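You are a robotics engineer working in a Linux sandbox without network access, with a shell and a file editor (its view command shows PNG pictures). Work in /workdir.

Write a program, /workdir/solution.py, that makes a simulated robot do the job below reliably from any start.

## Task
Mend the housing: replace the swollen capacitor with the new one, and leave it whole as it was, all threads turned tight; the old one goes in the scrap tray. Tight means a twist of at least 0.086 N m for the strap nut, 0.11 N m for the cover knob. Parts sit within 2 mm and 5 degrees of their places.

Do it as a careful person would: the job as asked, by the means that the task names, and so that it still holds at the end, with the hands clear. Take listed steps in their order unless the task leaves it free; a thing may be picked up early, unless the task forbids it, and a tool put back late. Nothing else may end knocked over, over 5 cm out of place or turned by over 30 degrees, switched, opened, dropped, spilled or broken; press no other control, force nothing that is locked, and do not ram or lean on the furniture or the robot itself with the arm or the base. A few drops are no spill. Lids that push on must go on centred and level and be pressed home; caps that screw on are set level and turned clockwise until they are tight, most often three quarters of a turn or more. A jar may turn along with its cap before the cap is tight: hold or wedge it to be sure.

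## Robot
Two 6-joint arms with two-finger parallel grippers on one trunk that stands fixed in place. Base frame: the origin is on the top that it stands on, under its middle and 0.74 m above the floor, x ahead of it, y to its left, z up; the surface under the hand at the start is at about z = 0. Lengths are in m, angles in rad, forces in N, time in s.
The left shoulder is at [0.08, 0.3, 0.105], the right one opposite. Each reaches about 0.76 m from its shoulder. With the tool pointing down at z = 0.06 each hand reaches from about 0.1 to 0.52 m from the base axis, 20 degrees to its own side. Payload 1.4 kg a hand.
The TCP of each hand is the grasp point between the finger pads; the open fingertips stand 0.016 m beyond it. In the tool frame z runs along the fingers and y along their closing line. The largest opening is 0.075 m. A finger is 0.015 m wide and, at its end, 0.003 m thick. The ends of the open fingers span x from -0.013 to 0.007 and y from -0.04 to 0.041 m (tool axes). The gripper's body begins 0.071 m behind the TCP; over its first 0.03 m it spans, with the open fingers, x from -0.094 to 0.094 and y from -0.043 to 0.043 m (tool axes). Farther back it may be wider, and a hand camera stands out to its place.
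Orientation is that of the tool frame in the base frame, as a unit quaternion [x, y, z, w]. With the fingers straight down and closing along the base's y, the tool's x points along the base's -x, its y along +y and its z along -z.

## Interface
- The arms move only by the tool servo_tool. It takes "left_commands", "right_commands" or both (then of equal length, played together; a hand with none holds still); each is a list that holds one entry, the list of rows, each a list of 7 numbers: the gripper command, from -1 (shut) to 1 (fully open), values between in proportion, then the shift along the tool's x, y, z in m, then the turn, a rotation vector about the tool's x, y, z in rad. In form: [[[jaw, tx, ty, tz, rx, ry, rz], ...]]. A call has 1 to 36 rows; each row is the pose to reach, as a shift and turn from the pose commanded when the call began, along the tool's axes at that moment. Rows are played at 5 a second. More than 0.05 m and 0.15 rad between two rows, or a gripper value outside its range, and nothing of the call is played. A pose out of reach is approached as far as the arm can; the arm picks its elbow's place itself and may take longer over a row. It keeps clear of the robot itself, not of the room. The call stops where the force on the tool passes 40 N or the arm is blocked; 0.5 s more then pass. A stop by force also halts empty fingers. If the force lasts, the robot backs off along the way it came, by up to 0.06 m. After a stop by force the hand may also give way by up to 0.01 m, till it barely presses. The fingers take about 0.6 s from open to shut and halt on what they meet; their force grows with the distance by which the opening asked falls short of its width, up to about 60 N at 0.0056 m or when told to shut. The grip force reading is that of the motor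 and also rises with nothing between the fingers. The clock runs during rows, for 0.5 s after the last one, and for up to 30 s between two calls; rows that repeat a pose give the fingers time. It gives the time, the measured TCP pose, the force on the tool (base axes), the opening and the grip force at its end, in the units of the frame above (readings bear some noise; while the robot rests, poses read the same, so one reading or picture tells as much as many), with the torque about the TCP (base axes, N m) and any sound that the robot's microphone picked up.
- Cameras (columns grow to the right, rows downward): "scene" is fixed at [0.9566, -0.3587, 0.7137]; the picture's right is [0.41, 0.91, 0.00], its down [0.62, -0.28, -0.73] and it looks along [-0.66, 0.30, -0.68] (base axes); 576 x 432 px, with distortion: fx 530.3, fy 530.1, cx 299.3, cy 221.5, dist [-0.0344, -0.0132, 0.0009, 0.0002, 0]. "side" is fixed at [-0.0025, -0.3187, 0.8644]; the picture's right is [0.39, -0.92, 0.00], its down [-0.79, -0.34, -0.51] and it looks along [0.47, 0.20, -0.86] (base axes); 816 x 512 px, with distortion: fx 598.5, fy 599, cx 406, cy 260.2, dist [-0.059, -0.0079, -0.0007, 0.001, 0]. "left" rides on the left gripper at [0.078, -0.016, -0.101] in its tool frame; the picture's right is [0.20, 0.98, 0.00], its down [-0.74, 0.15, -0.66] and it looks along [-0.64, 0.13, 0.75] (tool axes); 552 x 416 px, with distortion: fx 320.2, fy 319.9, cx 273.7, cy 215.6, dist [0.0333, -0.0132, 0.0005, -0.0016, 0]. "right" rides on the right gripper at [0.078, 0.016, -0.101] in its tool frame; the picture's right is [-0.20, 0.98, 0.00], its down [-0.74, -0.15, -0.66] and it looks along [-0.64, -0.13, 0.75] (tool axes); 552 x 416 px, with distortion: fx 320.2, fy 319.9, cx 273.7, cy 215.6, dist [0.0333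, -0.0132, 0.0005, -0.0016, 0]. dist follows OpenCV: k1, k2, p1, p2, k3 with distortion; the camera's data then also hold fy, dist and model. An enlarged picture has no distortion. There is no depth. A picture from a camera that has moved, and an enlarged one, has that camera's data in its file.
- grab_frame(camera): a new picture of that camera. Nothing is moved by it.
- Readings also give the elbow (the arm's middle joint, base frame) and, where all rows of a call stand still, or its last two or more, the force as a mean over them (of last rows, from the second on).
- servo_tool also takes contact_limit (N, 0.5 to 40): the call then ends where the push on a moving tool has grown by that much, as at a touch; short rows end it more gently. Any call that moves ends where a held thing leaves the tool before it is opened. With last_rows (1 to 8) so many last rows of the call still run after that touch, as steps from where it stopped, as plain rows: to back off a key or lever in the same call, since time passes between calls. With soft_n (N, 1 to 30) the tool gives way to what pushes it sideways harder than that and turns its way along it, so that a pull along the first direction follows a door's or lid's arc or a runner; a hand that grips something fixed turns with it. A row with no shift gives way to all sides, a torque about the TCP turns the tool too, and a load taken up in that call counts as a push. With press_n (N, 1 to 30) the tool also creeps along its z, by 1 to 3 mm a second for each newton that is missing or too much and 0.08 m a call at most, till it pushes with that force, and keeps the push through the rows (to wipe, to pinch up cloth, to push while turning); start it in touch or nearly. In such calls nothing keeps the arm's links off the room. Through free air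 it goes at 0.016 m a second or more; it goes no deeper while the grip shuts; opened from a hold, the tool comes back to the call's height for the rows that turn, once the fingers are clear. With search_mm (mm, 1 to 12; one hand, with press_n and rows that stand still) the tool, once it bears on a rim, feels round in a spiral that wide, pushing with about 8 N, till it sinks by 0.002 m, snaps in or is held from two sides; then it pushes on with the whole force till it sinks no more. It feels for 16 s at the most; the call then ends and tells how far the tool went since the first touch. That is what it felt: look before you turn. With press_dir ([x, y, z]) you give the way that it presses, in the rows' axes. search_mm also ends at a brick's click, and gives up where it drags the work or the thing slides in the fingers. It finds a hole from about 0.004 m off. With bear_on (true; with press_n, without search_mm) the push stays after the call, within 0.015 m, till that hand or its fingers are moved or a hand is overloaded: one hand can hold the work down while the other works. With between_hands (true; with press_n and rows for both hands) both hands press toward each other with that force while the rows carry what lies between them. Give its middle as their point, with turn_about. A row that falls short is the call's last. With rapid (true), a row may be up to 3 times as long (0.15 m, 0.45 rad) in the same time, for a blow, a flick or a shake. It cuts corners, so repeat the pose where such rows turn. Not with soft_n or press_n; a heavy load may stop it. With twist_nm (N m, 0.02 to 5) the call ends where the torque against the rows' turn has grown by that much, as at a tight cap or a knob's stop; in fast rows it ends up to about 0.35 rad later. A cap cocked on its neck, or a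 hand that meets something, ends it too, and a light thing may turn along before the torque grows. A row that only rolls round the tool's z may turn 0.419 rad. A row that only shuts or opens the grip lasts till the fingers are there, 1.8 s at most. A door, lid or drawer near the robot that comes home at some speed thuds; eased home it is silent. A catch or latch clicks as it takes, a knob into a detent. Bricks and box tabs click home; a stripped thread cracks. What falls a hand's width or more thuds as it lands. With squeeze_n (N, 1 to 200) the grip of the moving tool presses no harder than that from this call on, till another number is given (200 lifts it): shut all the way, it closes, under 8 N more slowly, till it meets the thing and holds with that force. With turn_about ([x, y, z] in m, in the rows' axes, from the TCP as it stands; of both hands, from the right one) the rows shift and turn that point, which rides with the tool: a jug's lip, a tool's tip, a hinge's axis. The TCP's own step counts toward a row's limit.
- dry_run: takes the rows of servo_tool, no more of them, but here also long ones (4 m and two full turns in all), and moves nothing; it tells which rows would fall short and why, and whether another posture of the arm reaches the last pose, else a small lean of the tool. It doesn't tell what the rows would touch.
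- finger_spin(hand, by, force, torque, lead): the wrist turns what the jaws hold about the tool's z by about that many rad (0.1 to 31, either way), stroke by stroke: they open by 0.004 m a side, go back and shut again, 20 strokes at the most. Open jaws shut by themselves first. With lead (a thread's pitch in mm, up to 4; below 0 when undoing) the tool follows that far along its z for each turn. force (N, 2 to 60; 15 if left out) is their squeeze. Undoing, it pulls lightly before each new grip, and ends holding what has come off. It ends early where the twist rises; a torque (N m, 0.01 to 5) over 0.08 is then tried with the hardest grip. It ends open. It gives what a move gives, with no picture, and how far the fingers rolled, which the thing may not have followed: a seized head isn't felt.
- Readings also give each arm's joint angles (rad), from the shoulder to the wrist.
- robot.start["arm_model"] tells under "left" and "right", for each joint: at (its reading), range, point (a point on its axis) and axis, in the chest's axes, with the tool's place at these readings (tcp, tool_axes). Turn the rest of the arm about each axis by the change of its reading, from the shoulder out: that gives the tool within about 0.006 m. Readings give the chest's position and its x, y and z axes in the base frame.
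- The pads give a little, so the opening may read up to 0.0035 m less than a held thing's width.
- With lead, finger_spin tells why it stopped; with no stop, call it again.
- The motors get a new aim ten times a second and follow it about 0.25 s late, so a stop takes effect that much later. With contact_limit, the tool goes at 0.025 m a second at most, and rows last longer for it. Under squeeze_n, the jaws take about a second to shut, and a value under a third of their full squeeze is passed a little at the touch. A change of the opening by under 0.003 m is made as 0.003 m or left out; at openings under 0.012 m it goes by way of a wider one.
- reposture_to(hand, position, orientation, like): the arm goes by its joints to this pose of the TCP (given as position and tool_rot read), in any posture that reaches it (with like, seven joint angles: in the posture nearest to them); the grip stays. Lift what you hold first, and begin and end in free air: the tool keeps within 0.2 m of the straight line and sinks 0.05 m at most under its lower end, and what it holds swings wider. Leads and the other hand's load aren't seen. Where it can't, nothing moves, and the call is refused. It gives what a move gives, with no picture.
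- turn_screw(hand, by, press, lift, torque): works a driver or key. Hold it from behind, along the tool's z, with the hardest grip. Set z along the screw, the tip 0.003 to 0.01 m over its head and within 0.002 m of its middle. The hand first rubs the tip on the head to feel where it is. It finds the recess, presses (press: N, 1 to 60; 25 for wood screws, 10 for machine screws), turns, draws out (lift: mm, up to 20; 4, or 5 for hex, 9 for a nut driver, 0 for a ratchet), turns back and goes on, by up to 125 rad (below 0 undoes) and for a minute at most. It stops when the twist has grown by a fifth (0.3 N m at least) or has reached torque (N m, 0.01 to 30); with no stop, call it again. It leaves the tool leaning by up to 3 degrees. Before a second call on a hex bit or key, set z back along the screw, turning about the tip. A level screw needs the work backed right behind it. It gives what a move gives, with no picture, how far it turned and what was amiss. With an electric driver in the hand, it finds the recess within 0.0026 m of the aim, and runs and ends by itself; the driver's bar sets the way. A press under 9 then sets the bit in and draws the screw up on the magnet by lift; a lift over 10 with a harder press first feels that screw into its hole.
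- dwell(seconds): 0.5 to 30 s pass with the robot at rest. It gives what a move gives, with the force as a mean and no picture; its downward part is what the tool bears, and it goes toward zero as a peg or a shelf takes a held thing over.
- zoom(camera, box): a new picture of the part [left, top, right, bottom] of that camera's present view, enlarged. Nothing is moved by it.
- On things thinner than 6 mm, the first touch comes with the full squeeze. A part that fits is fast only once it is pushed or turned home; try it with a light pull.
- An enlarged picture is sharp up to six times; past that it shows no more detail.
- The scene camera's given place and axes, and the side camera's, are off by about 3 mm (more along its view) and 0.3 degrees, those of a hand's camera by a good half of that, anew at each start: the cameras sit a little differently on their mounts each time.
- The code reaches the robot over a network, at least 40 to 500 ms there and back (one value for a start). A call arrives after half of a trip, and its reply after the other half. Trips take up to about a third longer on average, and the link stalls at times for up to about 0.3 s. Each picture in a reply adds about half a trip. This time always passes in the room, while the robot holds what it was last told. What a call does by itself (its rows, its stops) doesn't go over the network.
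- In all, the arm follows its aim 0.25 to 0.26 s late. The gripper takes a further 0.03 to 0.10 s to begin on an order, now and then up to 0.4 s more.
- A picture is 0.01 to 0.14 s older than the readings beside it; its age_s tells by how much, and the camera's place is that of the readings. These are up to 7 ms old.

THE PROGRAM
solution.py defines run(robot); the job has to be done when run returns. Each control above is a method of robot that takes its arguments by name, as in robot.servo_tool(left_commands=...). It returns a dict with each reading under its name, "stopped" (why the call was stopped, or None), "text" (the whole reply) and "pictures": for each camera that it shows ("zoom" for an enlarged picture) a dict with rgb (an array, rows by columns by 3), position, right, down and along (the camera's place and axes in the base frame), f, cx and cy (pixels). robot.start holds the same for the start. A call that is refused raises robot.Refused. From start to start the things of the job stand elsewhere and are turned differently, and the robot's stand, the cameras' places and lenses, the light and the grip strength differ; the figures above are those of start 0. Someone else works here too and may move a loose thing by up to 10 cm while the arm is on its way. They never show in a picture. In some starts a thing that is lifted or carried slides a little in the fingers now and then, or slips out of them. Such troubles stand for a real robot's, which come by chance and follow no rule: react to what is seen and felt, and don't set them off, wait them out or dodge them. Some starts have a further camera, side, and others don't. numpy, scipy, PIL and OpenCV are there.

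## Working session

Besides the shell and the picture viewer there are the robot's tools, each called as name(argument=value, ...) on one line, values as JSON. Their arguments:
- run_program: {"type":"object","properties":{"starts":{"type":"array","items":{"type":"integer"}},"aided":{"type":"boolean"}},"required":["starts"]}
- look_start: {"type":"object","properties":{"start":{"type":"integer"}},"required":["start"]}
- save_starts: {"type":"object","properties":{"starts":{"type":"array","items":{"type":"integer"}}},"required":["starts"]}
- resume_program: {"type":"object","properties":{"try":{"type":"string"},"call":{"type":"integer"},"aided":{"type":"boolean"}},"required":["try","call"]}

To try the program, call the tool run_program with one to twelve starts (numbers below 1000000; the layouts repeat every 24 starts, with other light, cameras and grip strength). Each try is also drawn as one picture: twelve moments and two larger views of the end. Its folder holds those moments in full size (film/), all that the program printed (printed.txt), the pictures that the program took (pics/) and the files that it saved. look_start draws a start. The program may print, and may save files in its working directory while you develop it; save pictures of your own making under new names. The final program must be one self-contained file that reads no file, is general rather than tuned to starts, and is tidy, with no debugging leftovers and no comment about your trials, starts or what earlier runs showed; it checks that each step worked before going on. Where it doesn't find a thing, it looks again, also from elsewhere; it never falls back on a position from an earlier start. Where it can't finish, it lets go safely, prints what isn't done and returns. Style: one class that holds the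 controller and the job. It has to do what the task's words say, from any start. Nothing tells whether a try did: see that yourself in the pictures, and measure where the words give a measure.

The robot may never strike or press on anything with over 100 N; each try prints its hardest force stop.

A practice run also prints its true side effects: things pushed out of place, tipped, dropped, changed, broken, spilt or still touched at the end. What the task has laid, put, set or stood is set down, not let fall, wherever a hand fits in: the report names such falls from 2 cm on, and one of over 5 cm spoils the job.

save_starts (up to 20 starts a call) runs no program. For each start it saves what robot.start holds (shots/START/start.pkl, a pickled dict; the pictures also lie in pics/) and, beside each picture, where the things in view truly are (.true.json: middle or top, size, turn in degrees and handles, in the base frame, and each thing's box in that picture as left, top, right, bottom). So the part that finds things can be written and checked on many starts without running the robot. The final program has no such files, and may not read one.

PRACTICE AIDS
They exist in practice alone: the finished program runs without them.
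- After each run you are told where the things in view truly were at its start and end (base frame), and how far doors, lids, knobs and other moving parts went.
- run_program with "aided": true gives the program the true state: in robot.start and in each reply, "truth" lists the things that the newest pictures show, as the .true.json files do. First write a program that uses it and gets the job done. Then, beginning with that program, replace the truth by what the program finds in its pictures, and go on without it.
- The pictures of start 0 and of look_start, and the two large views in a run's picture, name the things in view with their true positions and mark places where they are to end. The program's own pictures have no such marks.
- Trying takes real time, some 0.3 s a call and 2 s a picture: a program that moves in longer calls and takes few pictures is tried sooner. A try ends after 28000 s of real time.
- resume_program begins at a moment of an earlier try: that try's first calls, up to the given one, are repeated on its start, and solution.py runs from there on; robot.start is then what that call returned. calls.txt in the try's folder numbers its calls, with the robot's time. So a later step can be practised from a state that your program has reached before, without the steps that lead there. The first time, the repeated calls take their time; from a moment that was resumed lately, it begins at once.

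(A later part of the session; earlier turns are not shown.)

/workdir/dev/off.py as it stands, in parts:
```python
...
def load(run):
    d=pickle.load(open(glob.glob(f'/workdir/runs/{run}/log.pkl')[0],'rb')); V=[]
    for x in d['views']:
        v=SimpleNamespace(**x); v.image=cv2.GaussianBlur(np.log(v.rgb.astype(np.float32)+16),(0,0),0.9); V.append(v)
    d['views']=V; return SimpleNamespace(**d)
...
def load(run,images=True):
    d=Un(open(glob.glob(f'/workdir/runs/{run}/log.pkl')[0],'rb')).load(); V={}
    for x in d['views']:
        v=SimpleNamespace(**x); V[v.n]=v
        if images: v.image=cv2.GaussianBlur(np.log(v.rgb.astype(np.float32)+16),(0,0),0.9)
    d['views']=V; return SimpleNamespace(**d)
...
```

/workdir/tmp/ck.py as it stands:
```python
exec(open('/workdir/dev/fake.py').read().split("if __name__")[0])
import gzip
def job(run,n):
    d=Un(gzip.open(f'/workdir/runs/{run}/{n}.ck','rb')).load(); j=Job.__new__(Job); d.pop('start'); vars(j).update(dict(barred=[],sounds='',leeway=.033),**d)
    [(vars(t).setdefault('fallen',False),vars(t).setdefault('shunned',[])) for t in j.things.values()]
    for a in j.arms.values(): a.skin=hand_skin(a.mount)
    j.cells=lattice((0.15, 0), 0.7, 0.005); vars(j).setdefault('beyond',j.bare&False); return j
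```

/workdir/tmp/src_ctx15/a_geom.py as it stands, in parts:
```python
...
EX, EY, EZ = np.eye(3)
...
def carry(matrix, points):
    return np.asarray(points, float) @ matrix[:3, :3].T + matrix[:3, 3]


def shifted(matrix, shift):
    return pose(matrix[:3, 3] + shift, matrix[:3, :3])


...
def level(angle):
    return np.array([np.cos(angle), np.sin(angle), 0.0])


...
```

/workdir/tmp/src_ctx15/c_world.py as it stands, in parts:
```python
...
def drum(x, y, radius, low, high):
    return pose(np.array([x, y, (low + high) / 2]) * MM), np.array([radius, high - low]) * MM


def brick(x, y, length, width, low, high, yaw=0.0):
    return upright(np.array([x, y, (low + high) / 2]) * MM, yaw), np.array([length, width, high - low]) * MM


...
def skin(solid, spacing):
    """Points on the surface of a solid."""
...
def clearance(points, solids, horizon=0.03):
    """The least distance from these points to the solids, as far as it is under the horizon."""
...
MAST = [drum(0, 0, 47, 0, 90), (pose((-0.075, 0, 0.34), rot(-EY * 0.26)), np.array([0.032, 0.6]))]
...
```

```bash
cd /workdir && cat > tmp/pf3.py <<'E'
exec(open('/workdir/tmp/ck.py').read())
import re,pickle,collections
np.set_printoptions(precision=0,suppress=True,linewidth=170)
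out,arms=pickle.load(open('runs/063_start171/probe.pkl','rb'));S=pickle.load(open('tmp/pf.pkl','rb'))
from types import SimpleNamespace
R=[]
for o in S:
    if not(o['why'] and 'body' in o['why']) or o['z']>0.04: continue
    a=SimpleNamespace(**arms[o['side']]); base=a.points[0]*(1,1,0)
    P=o['P'][o['k']]; P=shifted(P,o['short']*level(o['o'])); pts=carry(P,a.skin[:,:3]+a.skin[:,3:]*EY*.075/2)
    R.append((o,P,pts,base))
print(len(R))
for H in (12,25,35,45,55,65):
  for L,W in ((80,200),(90,210),(70,190)):
    m=[clearance(pts,[drum(b[0]*1e3,b[1]*1e3,68,0,160),brick(b[0]*1e3,b[1]*1e3,L,W,0,H)]+[(p,s+.015) for p,s in MAST],.06)*1e3 for o,P,pts,b in R]
    print(H,L,W,np.percentile(m,[0,5,10,25,50,75,90,95,98,100]))
E
python3 tmp/pf3.py; cat src/h_skills.py
```

```text
337
12 80 200 [-31. -18. -15. -10.  -2.   5.  13.  23.  28.  36.]
12 90 210 [-31. -18. -15. -10.  -2.   5.  11.  18.  27.  36.]
12 70 190 [-31. -18. -15. -10.  -2.   5.  17.  25.  30.  36.]
25 80 200 [-31. -18. -15. -10.  -2.   5.  10.  17.  25.  28.]
25 90 210 [-31. -18. -15. -10.  -3.   4.   6.  14.  21.  28.]
25 70 190 [-31. -18. -15. -10.  -2.   5.  13.  20.  26.  30.]
35 80 200 [-31. -18. -15. -10.  -2.   4.   7.  13.  18.  23.]
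35 90 210 [-31. -18. -15. -10.  -3.   4.   6.   9.  15.  19.]
35 70 190 [-31. -18. -15. -10.  -2.   5.  10.  17.  20.  27.]
45 80 200 [-31. -18. -15. -10.  -2.   4.   6.   8.  12.  18.]
45 90 210 [-31. -18. -15. -10.  -3.   3.   6.   7.   9.  14.]
45 70 190 [-31. -18. -15. -10.  -2.   5.   8.  11.  16.  22.]
55 80 200 [-31. -18. -15. -10.  -3.   3.   5.   6.   7.  13.]
55 90 210 [-31. -18. -15. -10.  -4.   2.   5.   6.   6.   8.]
55 70 190 [-31. -18. -15. -10.  -2.   4.   6.   9.  12.  17.]
65 80 200 [-31. -18. -15. -10.  -3.   2.   5.   6.   6.   7.]
65 90 210 [-31. -18. -15. -10.  -5.   1.   5.   5.   6.   7.]
65 70 190 [-31. -18. -15. -10.  -2.   4.   6.   6.   9.  12.]

    # -------------------------------------------------------------- taking and leaving things

    def grasp(self, thing, width):
        """Shut the fingers on a thing and check that it is there; a thing that lies tumbled may be caught askew."""
        place, size = self.place(thing), thing.kind.size
        self.set_jaw(squeeze_n=thing.kind.squeeze)
        thing.square = abs(self.gap() - width) < 0.002 + 0.04 * width
        if not (thing.square or not self.standing(thing) and min(0.8 * size.min(), 0.7 * width) < self.gap() < np.linalg.norm(size)):
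            self.missed(thing, width)
        local = inverse(self.tool()) @ place
        thing.width, thing.local = self.gap(), squared(thing.kind, local) if thing.square else local
        thing.holder, thing.shunned, self.held = "hand", [], thing

    def missed(self, thing, width):
        """Draw back from a thing that the fingers did not get hold of."""
        self.set_jaw(min(WIDE, max(self.gap(), width) + 0.007))
        if thing.holder == "housing":
            self.rise(HOVER)
            self.sight_seated(thing)
        else:
            thing.sure = False
            thing.shunned.append(self.middle(thing))
            self.draw_back(self.backing(self.tool()))
        raise Mishap(f"the fingers missed the {thing.name}")

    def release(self, holder, place, opening):
        self.slide(self.tool())
        self.held.holder, self.held.local, self.held = holder, place, None
        if place[2, 2] > 0.99:
            self.barred = []
        self.set_jaw(opening)

    def lose(self, thing):
        """Note that a thing has fallen from where it was."""
        thing.local, thing.holder, thing.sure, thing.fallen = flattened(self.place(thing)), "table", False, True
        self.held = None

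    def pick(self, thing, goal, width, opening):
        """Pick a thing up from the table, following it with the camera on the way down."""
        self.set_jaw(opening)
        self.travel(shifted(goal, self.backing(goal)))
        for reach in (0.014, 0.006):
            before = self.place(thing)
            if not self.sight(thing, reach) and thing.doubts < 2:
                thing.sure, thing.doubts = False, thing.doubts + 1
                raise Mishap(f"the {thing.name} is not where it was")
            middle, turn = carry(before, thing.kind.middle), difference(self.place(thing), before)[3:]
            if np.linalg.norm(turn * (1, 1, 0.6)) > 0.25:
                raise Mishap(f"the {thing.name} lies otherwise than it seemed")
            goal = shifted(about(middle, turn[2]) @ goal, self.middle(thing) - middle)
            aim = self.within_reach(goal)
            self.settle(shifted(aim, 0.45 * self.backing(aim)), MM, 1 if reach > 0.01 else 2)
        self.slide(aim, 0.008)
        below, tolerance = (0.012, 3 * MM) if self.reach(aim[:3, 3]) > 0.55 and not self.standing(thing) else (0.0, 0.5 * MM)
        for _ in range(4):
            if self.off(aim, below) > tolerance:
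                self.settle(shifted(aim, -below / 6 * EZ), 0.7 * MM, 1)
        thing.doubts, standing, blocked = 0, self.standing(thing), self.off(aim, below) > 0.006
        if blocked or not standing:
            self.barred.append(self.joints())
        if blocked:
            self.missed(thing, width)
        self.grasp(thing, width)
        self.barred = [] if standing else self.barred[:-1]
        self.draw_back(self.within_reach(shifted(self.tool(), self.backing(aim)))[:3, 3] - self.tool()[:3, 3])

    def set_down(self, plan, floor=0.0):
        """Lower the held thing until it bears on the floor, in the first pose that the plan gives for its grip, and let go."""
        thing = self.held
        opening = thing.width + (0.022 if thing.kind is COVER else 0.012)
        goal = self.approach(plan(inverse(thing.local), opening), self.backing)
        if goal is None:
            self.barred = []
            raise Mishap(f"there is no place to leave the {thing.name}")
        before = thing.local
        seen = self.sight_held()
        if np.linalg.norm(difference(thing.local, before)[3:]) > 2 * DEG and (goal @ before)[2, 2] > 0.99:
            goal = self.approach([*islice(plan(inverse(thing.local), opening), 1), goal], self.backing)
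        goal = shifted(goal, (floor - carry(goal @ thing.local, thing.kind.skin)[:, 2].min()) * EZ)
        self.slide(shifted(goal, 0.012 * EZ), 0.015)
        heights = (self.press(goal, depth, 0.004) + depth for depth in (0.004, 0.009, 0.014))
        bears = any(height > 0.0025 for height in heights)
        if not bears or self.tool()[2, 3] > goal[2, 3] + 0.01 + 0.004 * len(self.barred):
            self.bare &= np.linalg.norm((self.cells - goal[:3, 3])[:, :2], axis=1) > (0.05 if bears else 0.09)
            self.barred.append(self.joints())
            self.draw_back(self.backing(goal))
            raise Mishap(f"the {thing.name} did not come to rest on the table")
        place = self.place(thing)
        if seen and place[2, 2] > np.cos(thing.kind.tilts[-1] + 0.14):
            place = shifted(flattened(place), carry(place, thing.kind.skin)[:, 2].min() * EZ)
        self.release("table", place, opening)
        thing.sure = seen
        self.draw_back(self.backing(goal))

    def park(self):
        """Leave the held thing upright on the table, if possible where the camera will see it as the hand comes back."""
        thing = self.held
        spots, solids = self.spots(thing, self.middle(thing)), self.obstacles(thing)

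        def plan(grip, opening):
            for goal in self.landings(thing, grip, EZ, spots[:20], opening):
                if self.unscreened(goal, carry(goal @ inverse(grip), thing.kind.middle), solids):
                    yield goal
            yield from self.standings(thing, grip, spots, opening)
            yield from self.landings(thing, grip, -grip[:3, 2], spots, opening)

        self.set_down(plan)

    def standing(self, thing):
        return thing.local[2, 2] > 0.9999

    def first_grip(self, thing):
        """The best way to pick up a thing as it lies, with nothing else between the fingers; in a tight place they may brush its neighbours."""
        others, grips = self.obstacles(thing), self.rough_grips(thing)
        hollow = thing.kind is COVER and thing.local[2, 2] < -0.8
        solids = others + ([(thing.local @ place, size) for place, size in CUP] if hollow else self.solids(thing))
        uprights = [(place, size) for place, size in others if place[2, 3] > 0.02]
        floor = min(0.0, carry(self.place(thing), thing.kind.skin)[:, 2].min()) + 2.5 * MM
        for margin, elbow, share in ((2 * MM, 0.55, 1), (MM, 0.0, 1), (0.5 * MM, 0.0, 0.55), (-1.5 * MM, 0.0, 0.45), (-3 * MM, 0.0, 0.45)):
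            for goal, width, opening in grips:
                opening = width + share * (opening - width)
                if (self.access(goal, self.backing(goal), opening, solids, margin, floor, elbow)
                        and clearance(carry(goal, self.hand_points(width)), others) > min(margin, -MM)
                        and all(clearance(carry(goal, self.hand_points(part * width)), uprights) > min(margin, 0) for part in (0, 0.5))):
                    return goal, width, opening
        if self.barred:
            self.barred = []
            return self.first_grip(thing)
        thing.sure = False
        thing.shunned.append(self.middle(thing))
        raise Mishap(f"the {thing.name} lies where the hand cannot take it")

    def fitting_grip(self, thing):
        """A pose in which the hand can take a standing part so as to fit it, and the turn that it will have on its seat; or None."""
        place, kind, solids = self.place(thing), thing.kind, self.obstacles(thing)
        leans = self.turning_range(thing)[:1] if kind.pitch else None
        goals = [goal for goal in self.holds(thing, place, leans)
                 if self.access(goal, self.backing(goal), kind.opening, solids, 2 * MM, place[2, 3] + 2 * MM, 0.4)]
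        goals.sort(key=lambda goal: not self.unscreened(goal, self.middle(thing), solids))
        return next(((goal, turn) for turn, goal in product((0, np.pi) if kind.period else ROLLS, goals) if kind.pitch
                     or self.fits_seat(thing, self.home(thing) @ upright(CENTRE, turn) @ inverse(place) @ goal)), None)

    def righting(self, thing):
        """A plan for leaving a thing upright where the hand can take it again, or else lying so that it can be stood up."""
        spots, solids, kind = self.spots(thing, self.housing()[:3, 3]), self.obstacles(thing), thing.kind
        up = self.place(thing)[2, :3]
        back = (up if abs(up[2]) < 0.7 else -thing.local[2, :3]) * (1, 1, 0)
        sides = sorted((EY, -EY) + (EX, -EX) * (kind is not STRAP), key=lambda axis: -axis @ back)[:2] if kind.period else [unit(back)]

        def plan(grip, opening):
            for goal in self.standings(thing, grip, spots, opening, 0.006) if thing.square or len(kind.tilts) > 1 else ():
                holds = self.holds(thing, flattened(goal @ inverse(grip)), (0.2,))
                if any(abs(wrap(facing(hold) - self.outward(hold[:3, 3]))) < 1.75
                       and self.access(hold, self.backing(hold), kind.opening, solids, 0.008) for hold in holds):
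                    yield goal
            for side in sides:
                awkward, toward = [], unit(np.cross(side, np.cross(side, grip[:3, 2])))
                for tilt in (0, -0.2) if kind is COVER else (0, 0.2, 0.42) + (0.92,) * (kind is STRAP):
                    for goal in self.landings(thing, grip, unit(side + np.tan(tilt) * toward), spots, opening):
                        place = goal @ inverse(grip)
                        waist = carry(place, kind.waist) + 0.008 * EZ
                        steep, plumb = tip_at(waist, heading(-place[:3, 2]), 51 * DEG), tip_at(waist, heading(place[:3, 2]))
                        turn = max(1.1, abs(wrap(facing(steep) - self.outward(steep[:3, 3]))))
                        room = next((room for room in (0.02, 0.008) if self.access(steep, self.backing(steep), opening, solids, room)), 0)
                        if turn == 1.1 and room == 0.02:
                            yield goal
                        else:
                            cost = -20 * room if room else 0.4 if self.access(plumb, self.backing(plumb), opening, solids, 0.008, elbow=0.4) else 1.2
                            awkward.append((turn + abs(tilt) + cost, goal))
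                yield from (goal for _, goal in sorted(awkward, key=lambda option: option[0]))
            yield from self.landings(thing, grip, -grip[:3, 2], spots, opening)
        return plan

    def stand_up(self, thing, handy):
        """See to it that a thing stands upright where handy finds a use for it, and give what that finds."""
        for _ in range(8):
            if not self.held:
                if not thing.sure:
                    self.locate(thing)
                if thing.kind.pitch and thing.fallen and self.standing(thing):
                    self.check_face(thing)
                if self.standing(thing) and (found := handy(thing)):
                    return found
                self.pick(thing, *self.first_grip(thing))
                self.sight_held()
            self.set_down(self.righting(thing))
            thing.sure = thing.sure and self.sight(thing)
        raise Mishap(f"the {thing.name} does not stay upright")

    def fetch(self, thing):
        """Pick a part up from the table in a grip with which it can be fitted."""
        goal, thing.turn = self.stand_up(thing, self.fitting_grip)
        room = clearance(carry(goal, self.hand_points(thing.kind.opening)), self.obstacles(thing))
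        self.pick(thing, goal, thing.kind.width, thing.kind.opening + np.clip(room, 0.004, 0.012))

    # -------------------------------------------------------------- working in the housing

    def reach_into(self, thing, aim):
        """Bring the open fingers round a part of the housing, never pushing on where they land on something; aim gives their pose."""
        self.set_jaw(thing.kind.opening)
        self.travel(shifted(aim(), HOVER * EZ))
        for _ in range(4):
            self.check_housing()
            self.slide(shifted(aim(), 0.014 * EZ), 0.01)
            self.settle(shifted(aim(), 0.014 * EZ), 0.7 * MM, 2)
            if self.press(aim(), 0, 0.005) < 0.003:
                return self.settle(aim(), tries=2)
            self.rise(HOVER - 0.005)
        raise Mishap(f"the fingers do not get round the {thing.name}")

    def draw_out(self, thing):
        """Lift the held part straight off its seat, pulling harder step by step if it sticks."""
        start = self.tool()
        clear = self.home(thing)[2, 3] + thing.kind.entry + 0.008 - self.place(thing)[2, 3]
        for pull, pace in ((0.012, 0.003), (0.017, 0.05), (0.022, 0.05), (0.027, 0.05)):
            self.slide(self.within_reach(shifted(start, pull * EZ)), pace, bound=True)
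            if self.tool()[2, 3] > start[2, 3] + 0.007:
                return self.rise(max(start[2, 3] + clear - self.tool()[2, 3], 0.003))
        self.slide(start, bound=True)
        self.release("housing", thing.seat, thing.kind.opening)
        raise Mishap(f"the {thing.name} does not come off")

    def lift_off(self, thing):
        goal = next((goal for goal in self.holds(thing, self.home(thing)) if self.fits_seat(thing, goal)), None)
        if goal is None:
            raise Unfinished(f"the hand cannot get at the {thing.name}")
        grip = inverse(self.housing()) @ goal
        self.reach_into(thing, lambda: self.housing() @ grip)
        self.grasp(thing, thing.kind.width)
        self.draw_out(thing)

    def stroke(self, thing, grip, start, end, rise, pull=0.0, arch=0.0, step=0.27, **options):
        """Turn the hand round a thread from one yaw to another, holding its part at grip and following its rise."""
< truncated lines 254-391 >
..., -0.007) < 0.003)

    def hang_on(self, goal):
        """Lower the strap over its studs; tells whether it lies on the pillars."""
        return self.press(goal, -0.007) < STRAP.entry - 2.2 * MM and self.press(goal, 0.003) < 1.8 * MM

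    def close(self, goal):
        """Lower the cover over the post, and rock it about the post in a spiral until its skirt finds the rim; tells whether it did."""
        if self.press(goal, -0.03, 0.01) > 0.034 or self.press(goal, -0.014, 0.005) > 0.018:
            return False
        boss, light = carry(self.home(self.held), COVER.hold * EZ), shifted(goal, MM * EZ)
        self.press(light, 0)
        for turns in np.split(np.sqrt(np.arange(1, 85) * 7.0), 6):
            if self.tool()[2, 3] < goal[2, 3] + 3.2 * MM:
                break
            self.follow([pose(boss, rot(0.13 * DEG * turn * level(turn))) @ pose(-boss) @ light for turn in turns], bound=True)
        return self.press(goal, 0.003) < 2.8 * MM

    def fit(self, thing):
        """Put the held capacitor, strap or cover in its place."""
        rests = self.plug_in if thing.kind is CAPACITOR else self.hang_on if thing.kind is STRAP else self.close
        self.seat(thing, lambda: self.home(thing) @ upright(CENTRE, thing.turn), rests)
        self.release("housing", thing.seat, thing.kind.opening)

    def start_thread(self, thing):
        """Set the held nut or knob on its thread and turn it until the thread holds it."""
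        kind = thing.kind
        _, first, last = self.turning_range(thing)

        def aim():
            return upright(self.home(thing)[:3, 3], last - facing(inverse(thing.local)))

        def rests(goal):
            height = self.press(shifted(goal, kind.rest * EZ), 0.003)
            if height > 0.003 or np.linalg.norm((self.tool() - goal)[:2, 3]) > 0.004:
                return False
            thing.raised = kind.rest + height
            start = self.hand_yaw()
            grip = inverse(upright(self.place_on_thread(thing), start)) @ self.tool()
            thing.holder, thing.local, held, self.held = "housing", thing.seat, thing.local, None
            self.stroke(thing, shifted(grip, -0.002 * EZ), start, first, 0, 0.009, bound=True)
            thing.holder, thing.local, self.held = "hand", held, thing
            if self.tool()[2, 3] < (self.place_on_thread(thing) + grip[:3, 3])[2] + 0.0035:
                return True
            self.slide(shifted(self.tool(), 0.005 * EZ))
            self.stroke(thing, shifted(grip, 0.012 * EZ), first, last, 0)
            return False

        self.seat(thing, aim, rests)
        thing.raised = kind.rest - kind.pitch * (last - first) / (2 * np.pi)
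        self.release("housing", thing.seat, kind.opening)

    def resists(self, thing, grip, yaw, squeeze):
        """Turn a thread on from this yaw in short steps until it bears its full twist; tells whether it does."""
        self.set_jaw(squeeze_n=squeeze)
        if self.gap() < 0.7 * thing.kind.width:
            self.missed(thing, thing.kind.width)
        for start in yaw - 0.12 * np.arange(9):
            self.stroke(thing, grip, start, start - 0.12, 0, step=0.1, bound=True)
            if -self.value("wrist_torque") @ self.tool()[:3, 2] > thing.kind.twist:
                return True
        return False

    def tighten(self, thing):
        """Turn a nut or the knob down until a twist stops the hand, and then on until it is felt to be tight."""
        kind = thing.kind
        lean, first, last = self.turning_range(thing)
        grip, hard, stopped = tip_at(kind.hold * EZ, 0, lean), 0, None
        for count in range(int(3 * kind.rest / kind.pitch * 2 * np.pi / (last - first))):
            self.regrip(thing, grip, last, count % 4 == 1)
            squeeze = 40 if hard < 5 else 60
            if stopped:
                if self.resists(thing, grip, last, squeeze):
                    return self.set_jaw(kind.opening)
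                stopped = None
            else:
                drop = min(thing.raised, kind.pitch * (last - first) / (2 * np.pi))
                loose = thing.raised - drop > 0.8 * kind.pitch
                options = dict(squeeze_n=kind.squeeze) if loose else dict(squeeze_n=squeeze, step=0.135, twist_nm=0.7 * kind.twist)
                stopped = self.stroke(thing, grip, last, first, -drop, jaw=-1.0, bound=True, **options) or hard > 6
                if self.gap() < 0.7 * kind.width:
                    self.missed(thing, kind.width)
            thing.raised = max(0.0, thing.raised - kind.pitch * (last - self.hand_yaw()) / (2 * np.pi))
            hard += not thing.raised
        raise Unfinished(f"the {thing.name} does not get tight")

    def put_on(self, thing):
        """Fit a part, and take it off again for another try if it is seen not to sit right."""
        if thing.holder != "housing":
            self.fetch(thing)
            (self.start_thread if thing.kind.pitch else self.fit)(thing)
        if thing.kind.pitch:
            self.tighten(thing)
        self.rise(HOVER)
        height, tilt = self.sight_seated(thing)
        if height > 2.5 * MM or tilt > 5 * DEG:
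            thing.raised = min(max(height, 0.0), thing.kind.rest)
            self.take_off(thing)
            raise Mishap(f"the {thing.name} did not sit right")
        self.reserved.pop(thing.name, None)

    # -------------------------------------------------------------- the whole job

    def lookouts(self):
        """High poses of the hand from which its camera overlooks the table."""
        base = self.arm.points[0] * (1, 1, 0)
        inward = -np.sign(base[1])
        goals = (self.steepest(base + 0.28 * level(inward * turn) + 0.4 * EZ, roll) for turn in (0.0, 0.9, -0.9, 1.7) for roll in (1.8, -1.8))
        return (goal for goal in goals if goal is not None)

    def take_stock(self):
        """Find the things, moving the arms out of the way and looking from the hands where some are hidden."""
        views = self.room_views()
        missing = self.survey(views)
        near = self.middle(self.things["housing"]) if "housing" in self.things else CENTRE
        for self.arm in sorted(self.arms.values(), key=lambda arm: self.reach(near, arm)):
            for goal in self.lookouts() if missing else ():
                self.travel(goal)
                missing = self.survey(self.room_views()) and self.survey([self.look()])
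                if not missing:
                    break
        if set(missing) - {"leaflet"}:
            raise Unfinished(f"not found: {', '.join(missing)}")
        self.map_table(views)

    def choose_arm(self):
        """Take the arm that reaches everything best, and put the other out of its way."""
        points = np.array([self.middle(self.things[name]) for name in ("housing", "tray", "new capacitor")])
        arm, idle = sorted(self.arms.values(), key=lambda arm: (self.reach(points, arm) * (1.55, 1.03, 1)).max())
        hand = self.read_pose(idle)[:3, 3]
        if np.linalg.norm((points - hand)[:, :2], axis=1).min() < 0.27 and self.reach(points, idle).min() < 0.33:
            self.arm = idle
            turn = max(np.linspace(-1.6, 1.6, 9), key=lambda turn: np.linalg.norm(points - idle.points[0] - 0.25 * level(turn), axis=1).min())
            self.travel(self.steepest(idle.points[0] * (1, 1, 0) + 0.25 * level(turn) + 0.32 * EZ))
        self.arm = arm
        housing = self.things["housing"]
        arm.guess[SITE] = arm.fix[SITE] = (*housing.local[:2, 3], 0)
        housing.holder, housing.local = "housing", np.eye(4)
        for name, (kind, seat) in PARTS.items():
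            self.things.setdefault(name, new_thing(name, kind, "housing", pose(seat))).seat = pose(seat)

    def study_housing(self):
        """Look at the housing from several sides, which shows how the arm's readings err."""
        found, camera_known = 0, self.arm.lens_shift.any()
        self.set_jaw(WIDE)
        for rolls in ((0, 0.4, -0.4), (1.2, 0.8, 0.4), (-1.2, -0.8, -0.4), (0, 0.4, -0.4)):
            point = self.housing()[:3, 3] + (0.06 if found < 3 else 0.045) * EZ
            goal = next((goal for roll in rolls for goal in self.vantages(point, 0.1, [roll])), None)
            if goal is not None:
                self.travel(goal)
                camera_known = camera_known or self.find_camera()
                found += self.sight_housing(0.04 if found < 2 else 0.012)
        if found < 2:
            self.things["housing"].sure = False
            raise Mishap("the housing is not where it was")

    def find_housing(self):
        """Find the housing again after it has been moved."""
        self.withdraw()
        self.scan_housing(self.room_views())
        if self.held:
            self.park()
        self.set_jaw(WIDE)
        self.approach(self.vantages(self.housing()[:3, 3] + 0.06 * EZ, 0.15))
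        self.scan_housing([self.look()])
        self.things["housing"].sure = True
        self.study_housing()

    def recoil(self):
        """Let go of what is fixed, and lift the hand clear of where it was at work."""
        if not self.held and self.arm.jaw < 0 and self.gap() > (self.arm.jaw + 1) * WIDE / 2 + 0.003:
            self.set_jaw(self.gap() + 0.007)
        if self.tool()[2, 3] < 0.125:
            self.rise(HOVER)

    def attempt(self, step, *arguments):
        """Do a step, and do it again after a mishap."""
        self.barred = []
        for count in range(12):
            try:
                if count:
                    self.recoil()
                if "housing" in self.things and not self.things["housing"].sure:
                    self.find_housing()
                return step(*arguments)
            except Mishap as mishap:
                print(f"Trying again: {mishap}.")
                reason = mishap
        raise Unfinished(reason)

    def reserve(self):
        """Keep room for the hand at the tray and for the cover on the table."""
        old, cover = self.things["old capacitor"], self.things["cover"]
        goal = next(self.binning(old)(tip_at(CAPACITOR.hold * EZ, np.pi / 2, 0.1), 0.05), None)
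        if goal is not None:
            self.reserved[old.name] = carry(goal, self.hand_points(0.05)), []
        for spot in self.spots(cover, self.housing()[:3, 3])[:1]:
            self.reserved[cover.name] = np.zeros((0, 3)), self.solids(cover, pose(spot))

    def withdraw(self):
        """Take the hand up and away from everything."""
        base = self.arm.points[0] * (1, 1, 0)
        self.travel(self.steepest(base + 0.25 * level(self.outward(self.tool()[:3, 3])) + 0.22 * EZ))

    def find_spare(self, thing):
        """Find the new capacitor, and make sure of the board on or beside which it lies."""
        self.locate(thing)
        board = self.things.get("board") or new_thing("board", BOARD, sure=False)
        for count in range(2):
            if board.sure or count and self.approach(self.vantages(self.middle(board), 0.15)) is None:
                break
            view = self.look()
            feet = self.patches(board, view, self.middle(thing), 0.13)[:2]
            if not any(self.sight_flat(board, view, 0.04, foot) for foot in feet) and feet:
                if board.local is None or np.linalg.norm(self.middle(board) - feet[0]) > 0.05:
                    board.local = upright(feet[0])
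            if board.local is None:
                break
            self.things["board"] = board

    def pull_board(self, board, thing):
        """Pull the board a little nearer by its rails, together with the thing that lies on it."""
        rails = carry(board.local, 0.0205 * EZ)
        out, opening = self.outward(rails), 0.036
        yaw = out + wrap(heading(board.local[:3, 0]) - out, np.pi)
        goals = (tip_at(rails - short * level(yaw), yaw + skew, lean)
                 for skew, short, lean in product((0, 0.15, -0.15, 0.3, -0.3), (0.004, 0.012), np.arange(0.94, 0.7, -0.04)))
        goal = next((goal for goal in goals if self.access(goal, self.backing(goal), opening, self.obstacles(), 0.5 * MM, elbow=0.6)), None)
        if goal is None:
            return
        self.set_jaw(opening)
        self.travel(shifted(goal, self.backing(goal)))
        self.slide(goal, 0.008)
        self.settle(shifted(goal, -2 * MM * EZ), 2 * MM)
        self.set_jaw(squeeze_n=20)
        if self.gap() > 0.015:
            start = self.tool()
            self.slide(shifted(start, -min(self.leeway, self.reach(self.middle(thing)) - FAR + 0.018) * level(out)), 0.004)
            shift = (self.tool() - start)[:3, 3] * (1, 1, 0)
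            board.local, thing.local = shifted(board.local, shift), shifted(thing.local, shift)
            self.leeway -= np.linalg.norm(shift)
        thing.sure = False
        self.set_jaw(opening)
        self.draw_back(self.backing(goal))

    def prepare(self):
        """Share out the room on the table, and stand the new capacitor ready."""
        new, board = self.things["new capacitor"], self.things.get("board")
        for _ in range(2):
            if board and self.leeway > 0.01 and self.reach(self.middle(new)) > FAR and distances(self.middle(new)[None], self.solids(board)[0]) < 0.018:
                self.pull_board(board, new)
        self.map_table(self.room_views())
        self.reserve()
        self.stand_up(new, lambda thing: self.reach(self.middle(thing)) < 0.45)
        holds = self.holds(new, self.place(new), (0.1,))
        self.reserved[new.name] = np.vstack([carry(hold, self.hand_points(0.05)) for hold in holds]), []

    def steps(self):
        names = list(PARTS)[:5]
        return ([("find the things", self.take_stock), ("choose an arm", self.choose_arm), ("measure the housing", self.study_housing),
                 ("find the new capacitor", self.find_spare, "new capacitor"), ("stand the new capacitor ready", self.prepare)]
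                + [(f"take the {name} off", self.take_off, name) for name in names]
                + [("put the old capacitor in the tray", self.scrap, "old capacitor")]
                + [(f"fit the {name}", self.put_on, name) for name in ["new capacitor"] + names[::-1]] + [("clear the hands", self.withdraw)])

    def give_up(self):
        """Leave what is held, and take the hand away."""
        for step in [self.recoil, self.park] * 3 + [self.withdraw]:
            with suppress(Unfinished, Mishap, self.robot.Refused):
                if self.held or step != self.park:
                    step()

    def mend(self):
        steps = self.steps()
        for index, (_, step, *names) in enumerate(steps):
            try:
                self.attempt(step, *(self.things[name] for name in names))
            except (Unfinished, self.robot.Refused) as reason:
                self.give_up()
                print(f"Stopped: {reason}. Not done: {'; '.join(words for words, *_ in steps[index:])}.")
                return
        print("The capacitor is replaced and the housing is closed and tight.")


def run(robot):
    Job(robot).mend()
```

```bash
cd /workdir && grep -n "self.foot\|\.foot(" src/*.py; sed -n 250,395p src/h_skills.py
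```

```text
src/f_plan.py:31:        return self.foot(self.arm) + self.foot(idle) + self.links(idle) + hand + mast + [solid for thing in things for solid in self.solids(thing)]
                    self.check_housing()
                self.settle(aim(), MM, 1)
                if self.off(aim()) < 0.003:
                    return
            self.rise(HOVER)
        self.reach_into(thing, aim)

    def place_on_thread(self, thing):
        return self.home(thing)[:3, 3] + thing.raised * EZ

    def unscrew(self, thing):
        """Turn a nut or the knob until it comes off in the fingers."""
        kind = thing.kind
        lean, first, last = self.turning_range(thing)
        grip, rise = tip_at(kind.hold * EZ, 0, lean), kind.pitch * (last - first) / (2 * np.pi)
        for count in range(int(3 * kind.rest / rise)):
            self.regrip(thing, grip, first, count % 4 == 1)
            pull = 0.006 * (thing.raised + rise > 0.55 * kind.rest)
            self.stroke(thing, grip, first, last, rise, pull, jaw=-1.0, bound=True, squeeze_n=kind.squeeze)
            if self.gap() < 0.7 * kind.width:
                self.missed(thing, kind.width)
            thing.raised = min(thing.raised + rise, kind.rest)
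            if pull and self.comes_up(upright(self.place_on_thread(thing), last) @ grip):
                thing.holder, thing.local, thing.width, thing.square, self.held = "hand", inverse(grip), self.gap(), True, thing
                return self.draw_out(thing)
        raise Unfinished(f"the {thing.name} does not come loose")

    def comes_up(self, goal):
        """Whether the hand, which pulls lightly at a part on its thread, has risen from goal; in doubt it pulls a little harder."""
        height = self.tool()[2, 3] - goal[2, 3]
        if 1.7 * MM < height < 4.5 * MM:
            height = self.press(goal, -0.01)
            if height < 4.5 * MM:
                self.press(goal, 0)
        return height >= 4.5 * MM

    def take_off(self, thing):
        if thing.holder == "housing":
            (self.unscrew if thing.kind.pitch else self.lift_off)(thing)
        if thing.holder == "hand":
            self.park()
        elif thing.fallen:
            self.stand_up(thing, self.out_of_the_way)
        if not (self.closed() or self.yaw_known):
            self.study_housing()

    def out_of_the_way(self, thing):
        return np.linalg.norm((self.middle(thing) - self.housing()[:3, 3])[:2]) > 0.078 + thing.kind.size[0] / 2

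    def scrap(self, thing):
        """Pull the old capacitor and set it down in the tray."""
        tray = self.things["tray"]
        if thing.holder == "housing":
            self.lift_off(thing)
        elif thing.holder == "table":
            self.locate(thing)
            if self.in_tray(thing):
                return
            self.pick(thing, *self.first_grip(thing))
        self.locate_tray(tray)
        self.set_down(self.binning(thing), 0.004)
        self.reserved.pop(thing.name, None)

    def in_tray(self, thing):
        return (np.abs(carry(inverse(self.place(self.things["tray"])), self.middle(thing))[:2]) < (0.06, 0.05)).all()

    def binning(self, thing):
        """A plan for leaving a capacitor in the tray, as squarely on one of its faces and as near the middle as the arm can."""
        tray = self.things["tray"]
        offsets = sorted(([x, y, 0.004] for x in np.linspace(-0.032, 0.032, 5) for y in np.linspace(-0.022, 0.022, 3)), key=np.linalg.norm)
        walls = self.solids(tray)[1:]

        def plan(grip, opening):
            face = min(np.vstack([np.eye(3), -np.eye(3)]), key=lambda axis: axis @ grip[:3, 2])
            for tilt in np.r_[np.arange(0, 1.3, 0.15), -0.2, -0.4, -0.6]:
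                up = np.cos(tilt) * face + np.sin(tilt) * unit(np.cross(face, np.cross(face, grip[:3, 0])))
                for goal in self.landings(thing, grip, up, carry(self.place(tray), offsets), opening, 0.006):
                    if clearance(carry(goal @ inverse(grip), thing.kind.skin), walls) > 0.008:
                        yield goal
        return plan

    def seat(self, thing, aim, rests):
        """Lower the held part onto its seat, feeling round for it; aim gives the part's place, rests whether it has got there."""
        kind, taken = thing.kind, thing.local
        over = (kind.entry + 0.006) * EZ
        self.travel(shifted(aim() @ inverse(thing.local), over + 0.002 * EZ))
        for count in range(3 if kind is COVER else 7):
            if count % 2 == 0:
                view = self.look(self.place(thing)[:3, 3] * (1, 1, 0) + 0.05 * EZ, 0.075) if kind is not COVER else None
                if not self.sight_held() or thing.local[:3, 2] @ taken[:3, 2] < np.cos(15 * DEG):
                    break
                if view and not self.sight_housing(view=view):
                    self.check_housing()
            goal = aim() @ inverse(thing.local)
            if count:
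                thing.misses += 1
                goal = shifted(goal, PROBES[thing.misses % len(PROBES)] * (1.1 * MM if kind is CAPACITOR else 1.5 * MM))
            if self.straight(goal) is None:
                break
            self.slide(shifted(goal, over - 0.003 * EZ), 0.005)
            self.settle(shifted(goal, over - 0.003 * EZ), 0.35 * MM)
            if rests(goal):
                return
            self.slide(shifted(self.tool(), (goal[2, 3] - self.tool()[2, 3]) * EZ + over), 0.008, bound=True)
        self.park()
        if kind.pitch and thing.fallen and self.standing(thing):
            thing.local = overturned(kind, thing.local)
        raise Mishap(f"the {thing.name} does not go onto its seat")

    def press(self, goal, depth, pace=0.003):
        """Push down to this depth under goal, and give the height over goal at which the hand comes to rest."""
        self.slide(shifted(goal, -depth * EZ), pace, bound=True)
        return self.tool()[2, 3] - goal[2, 3]

    def plug_in(self, goal):
        """Press the capacitor into its socket; tells whether it has snapped in or holds against a light pull."""
        self.sounds = ""
        height = self.press(goal, 0.007)
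        if height > CAPACITOR.entry + 0.4 * MM or height > CAPACITOR.entry - MM and self.press(goal, 0.013) > height - MM:
            return False
        if self.press(goal, 0.022) < 2.5 * MM and "snap" in self.sounds:
            return True
        return self.press(goal, 0.03) < 2.5 * MM and ("snap" in self.sounds or self.press(goal, -0.007) < 0.003)

    def hang_on(self, goal):
        """Lower the strap over its studs; tells whether it lies on the pillars."""
        return self.press(goal, -0.007) < STRAP.entry - 2.2 * MM and self.press(goal, 0.003) < 1.8 * MM

    def close(self, goal):
        """Lower the cover over the post, and rock it about the post in a spiral until its skirt finds the rim; tells whether it did."""
        if self.press(goal, -0.03, 0.01) > 0.034 or self.press(goal, -0.014, 0.005) > 0.018:
            return False
        boss, light = carry(self.home(self.held), COVER.hold * EZ), shifted(goal, MM * EZ)
        self.press(light, 0)
        for turns in np.split(np.sqrt(np.arange(1, 85) * 7.0), 6):
            if self.tool()[2, 3] < goal[2, 3] + 3.2 * MM:
                break
            self.follow([pose(boss, rot(0.13 * DEG * turn * level(turn))) @ pose(-boss) @ light for turn in turns], bound=True)
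        return self.press(goal, 0.003) < 2.8 * MM

    def fit(self, thing):
        """Put the held capacitor, strap or cover in its place."""
        rests = self.plug_in if thing.kind is CAPACITOR else self.hang_on if thing.kind is STRAP else self.close
        self.seat(thing, lambda: self.home(thing) @ upright(CENTRE, thing.turn), rests)
        self.release("housing", thing.seat, thing.kind.opening)
```

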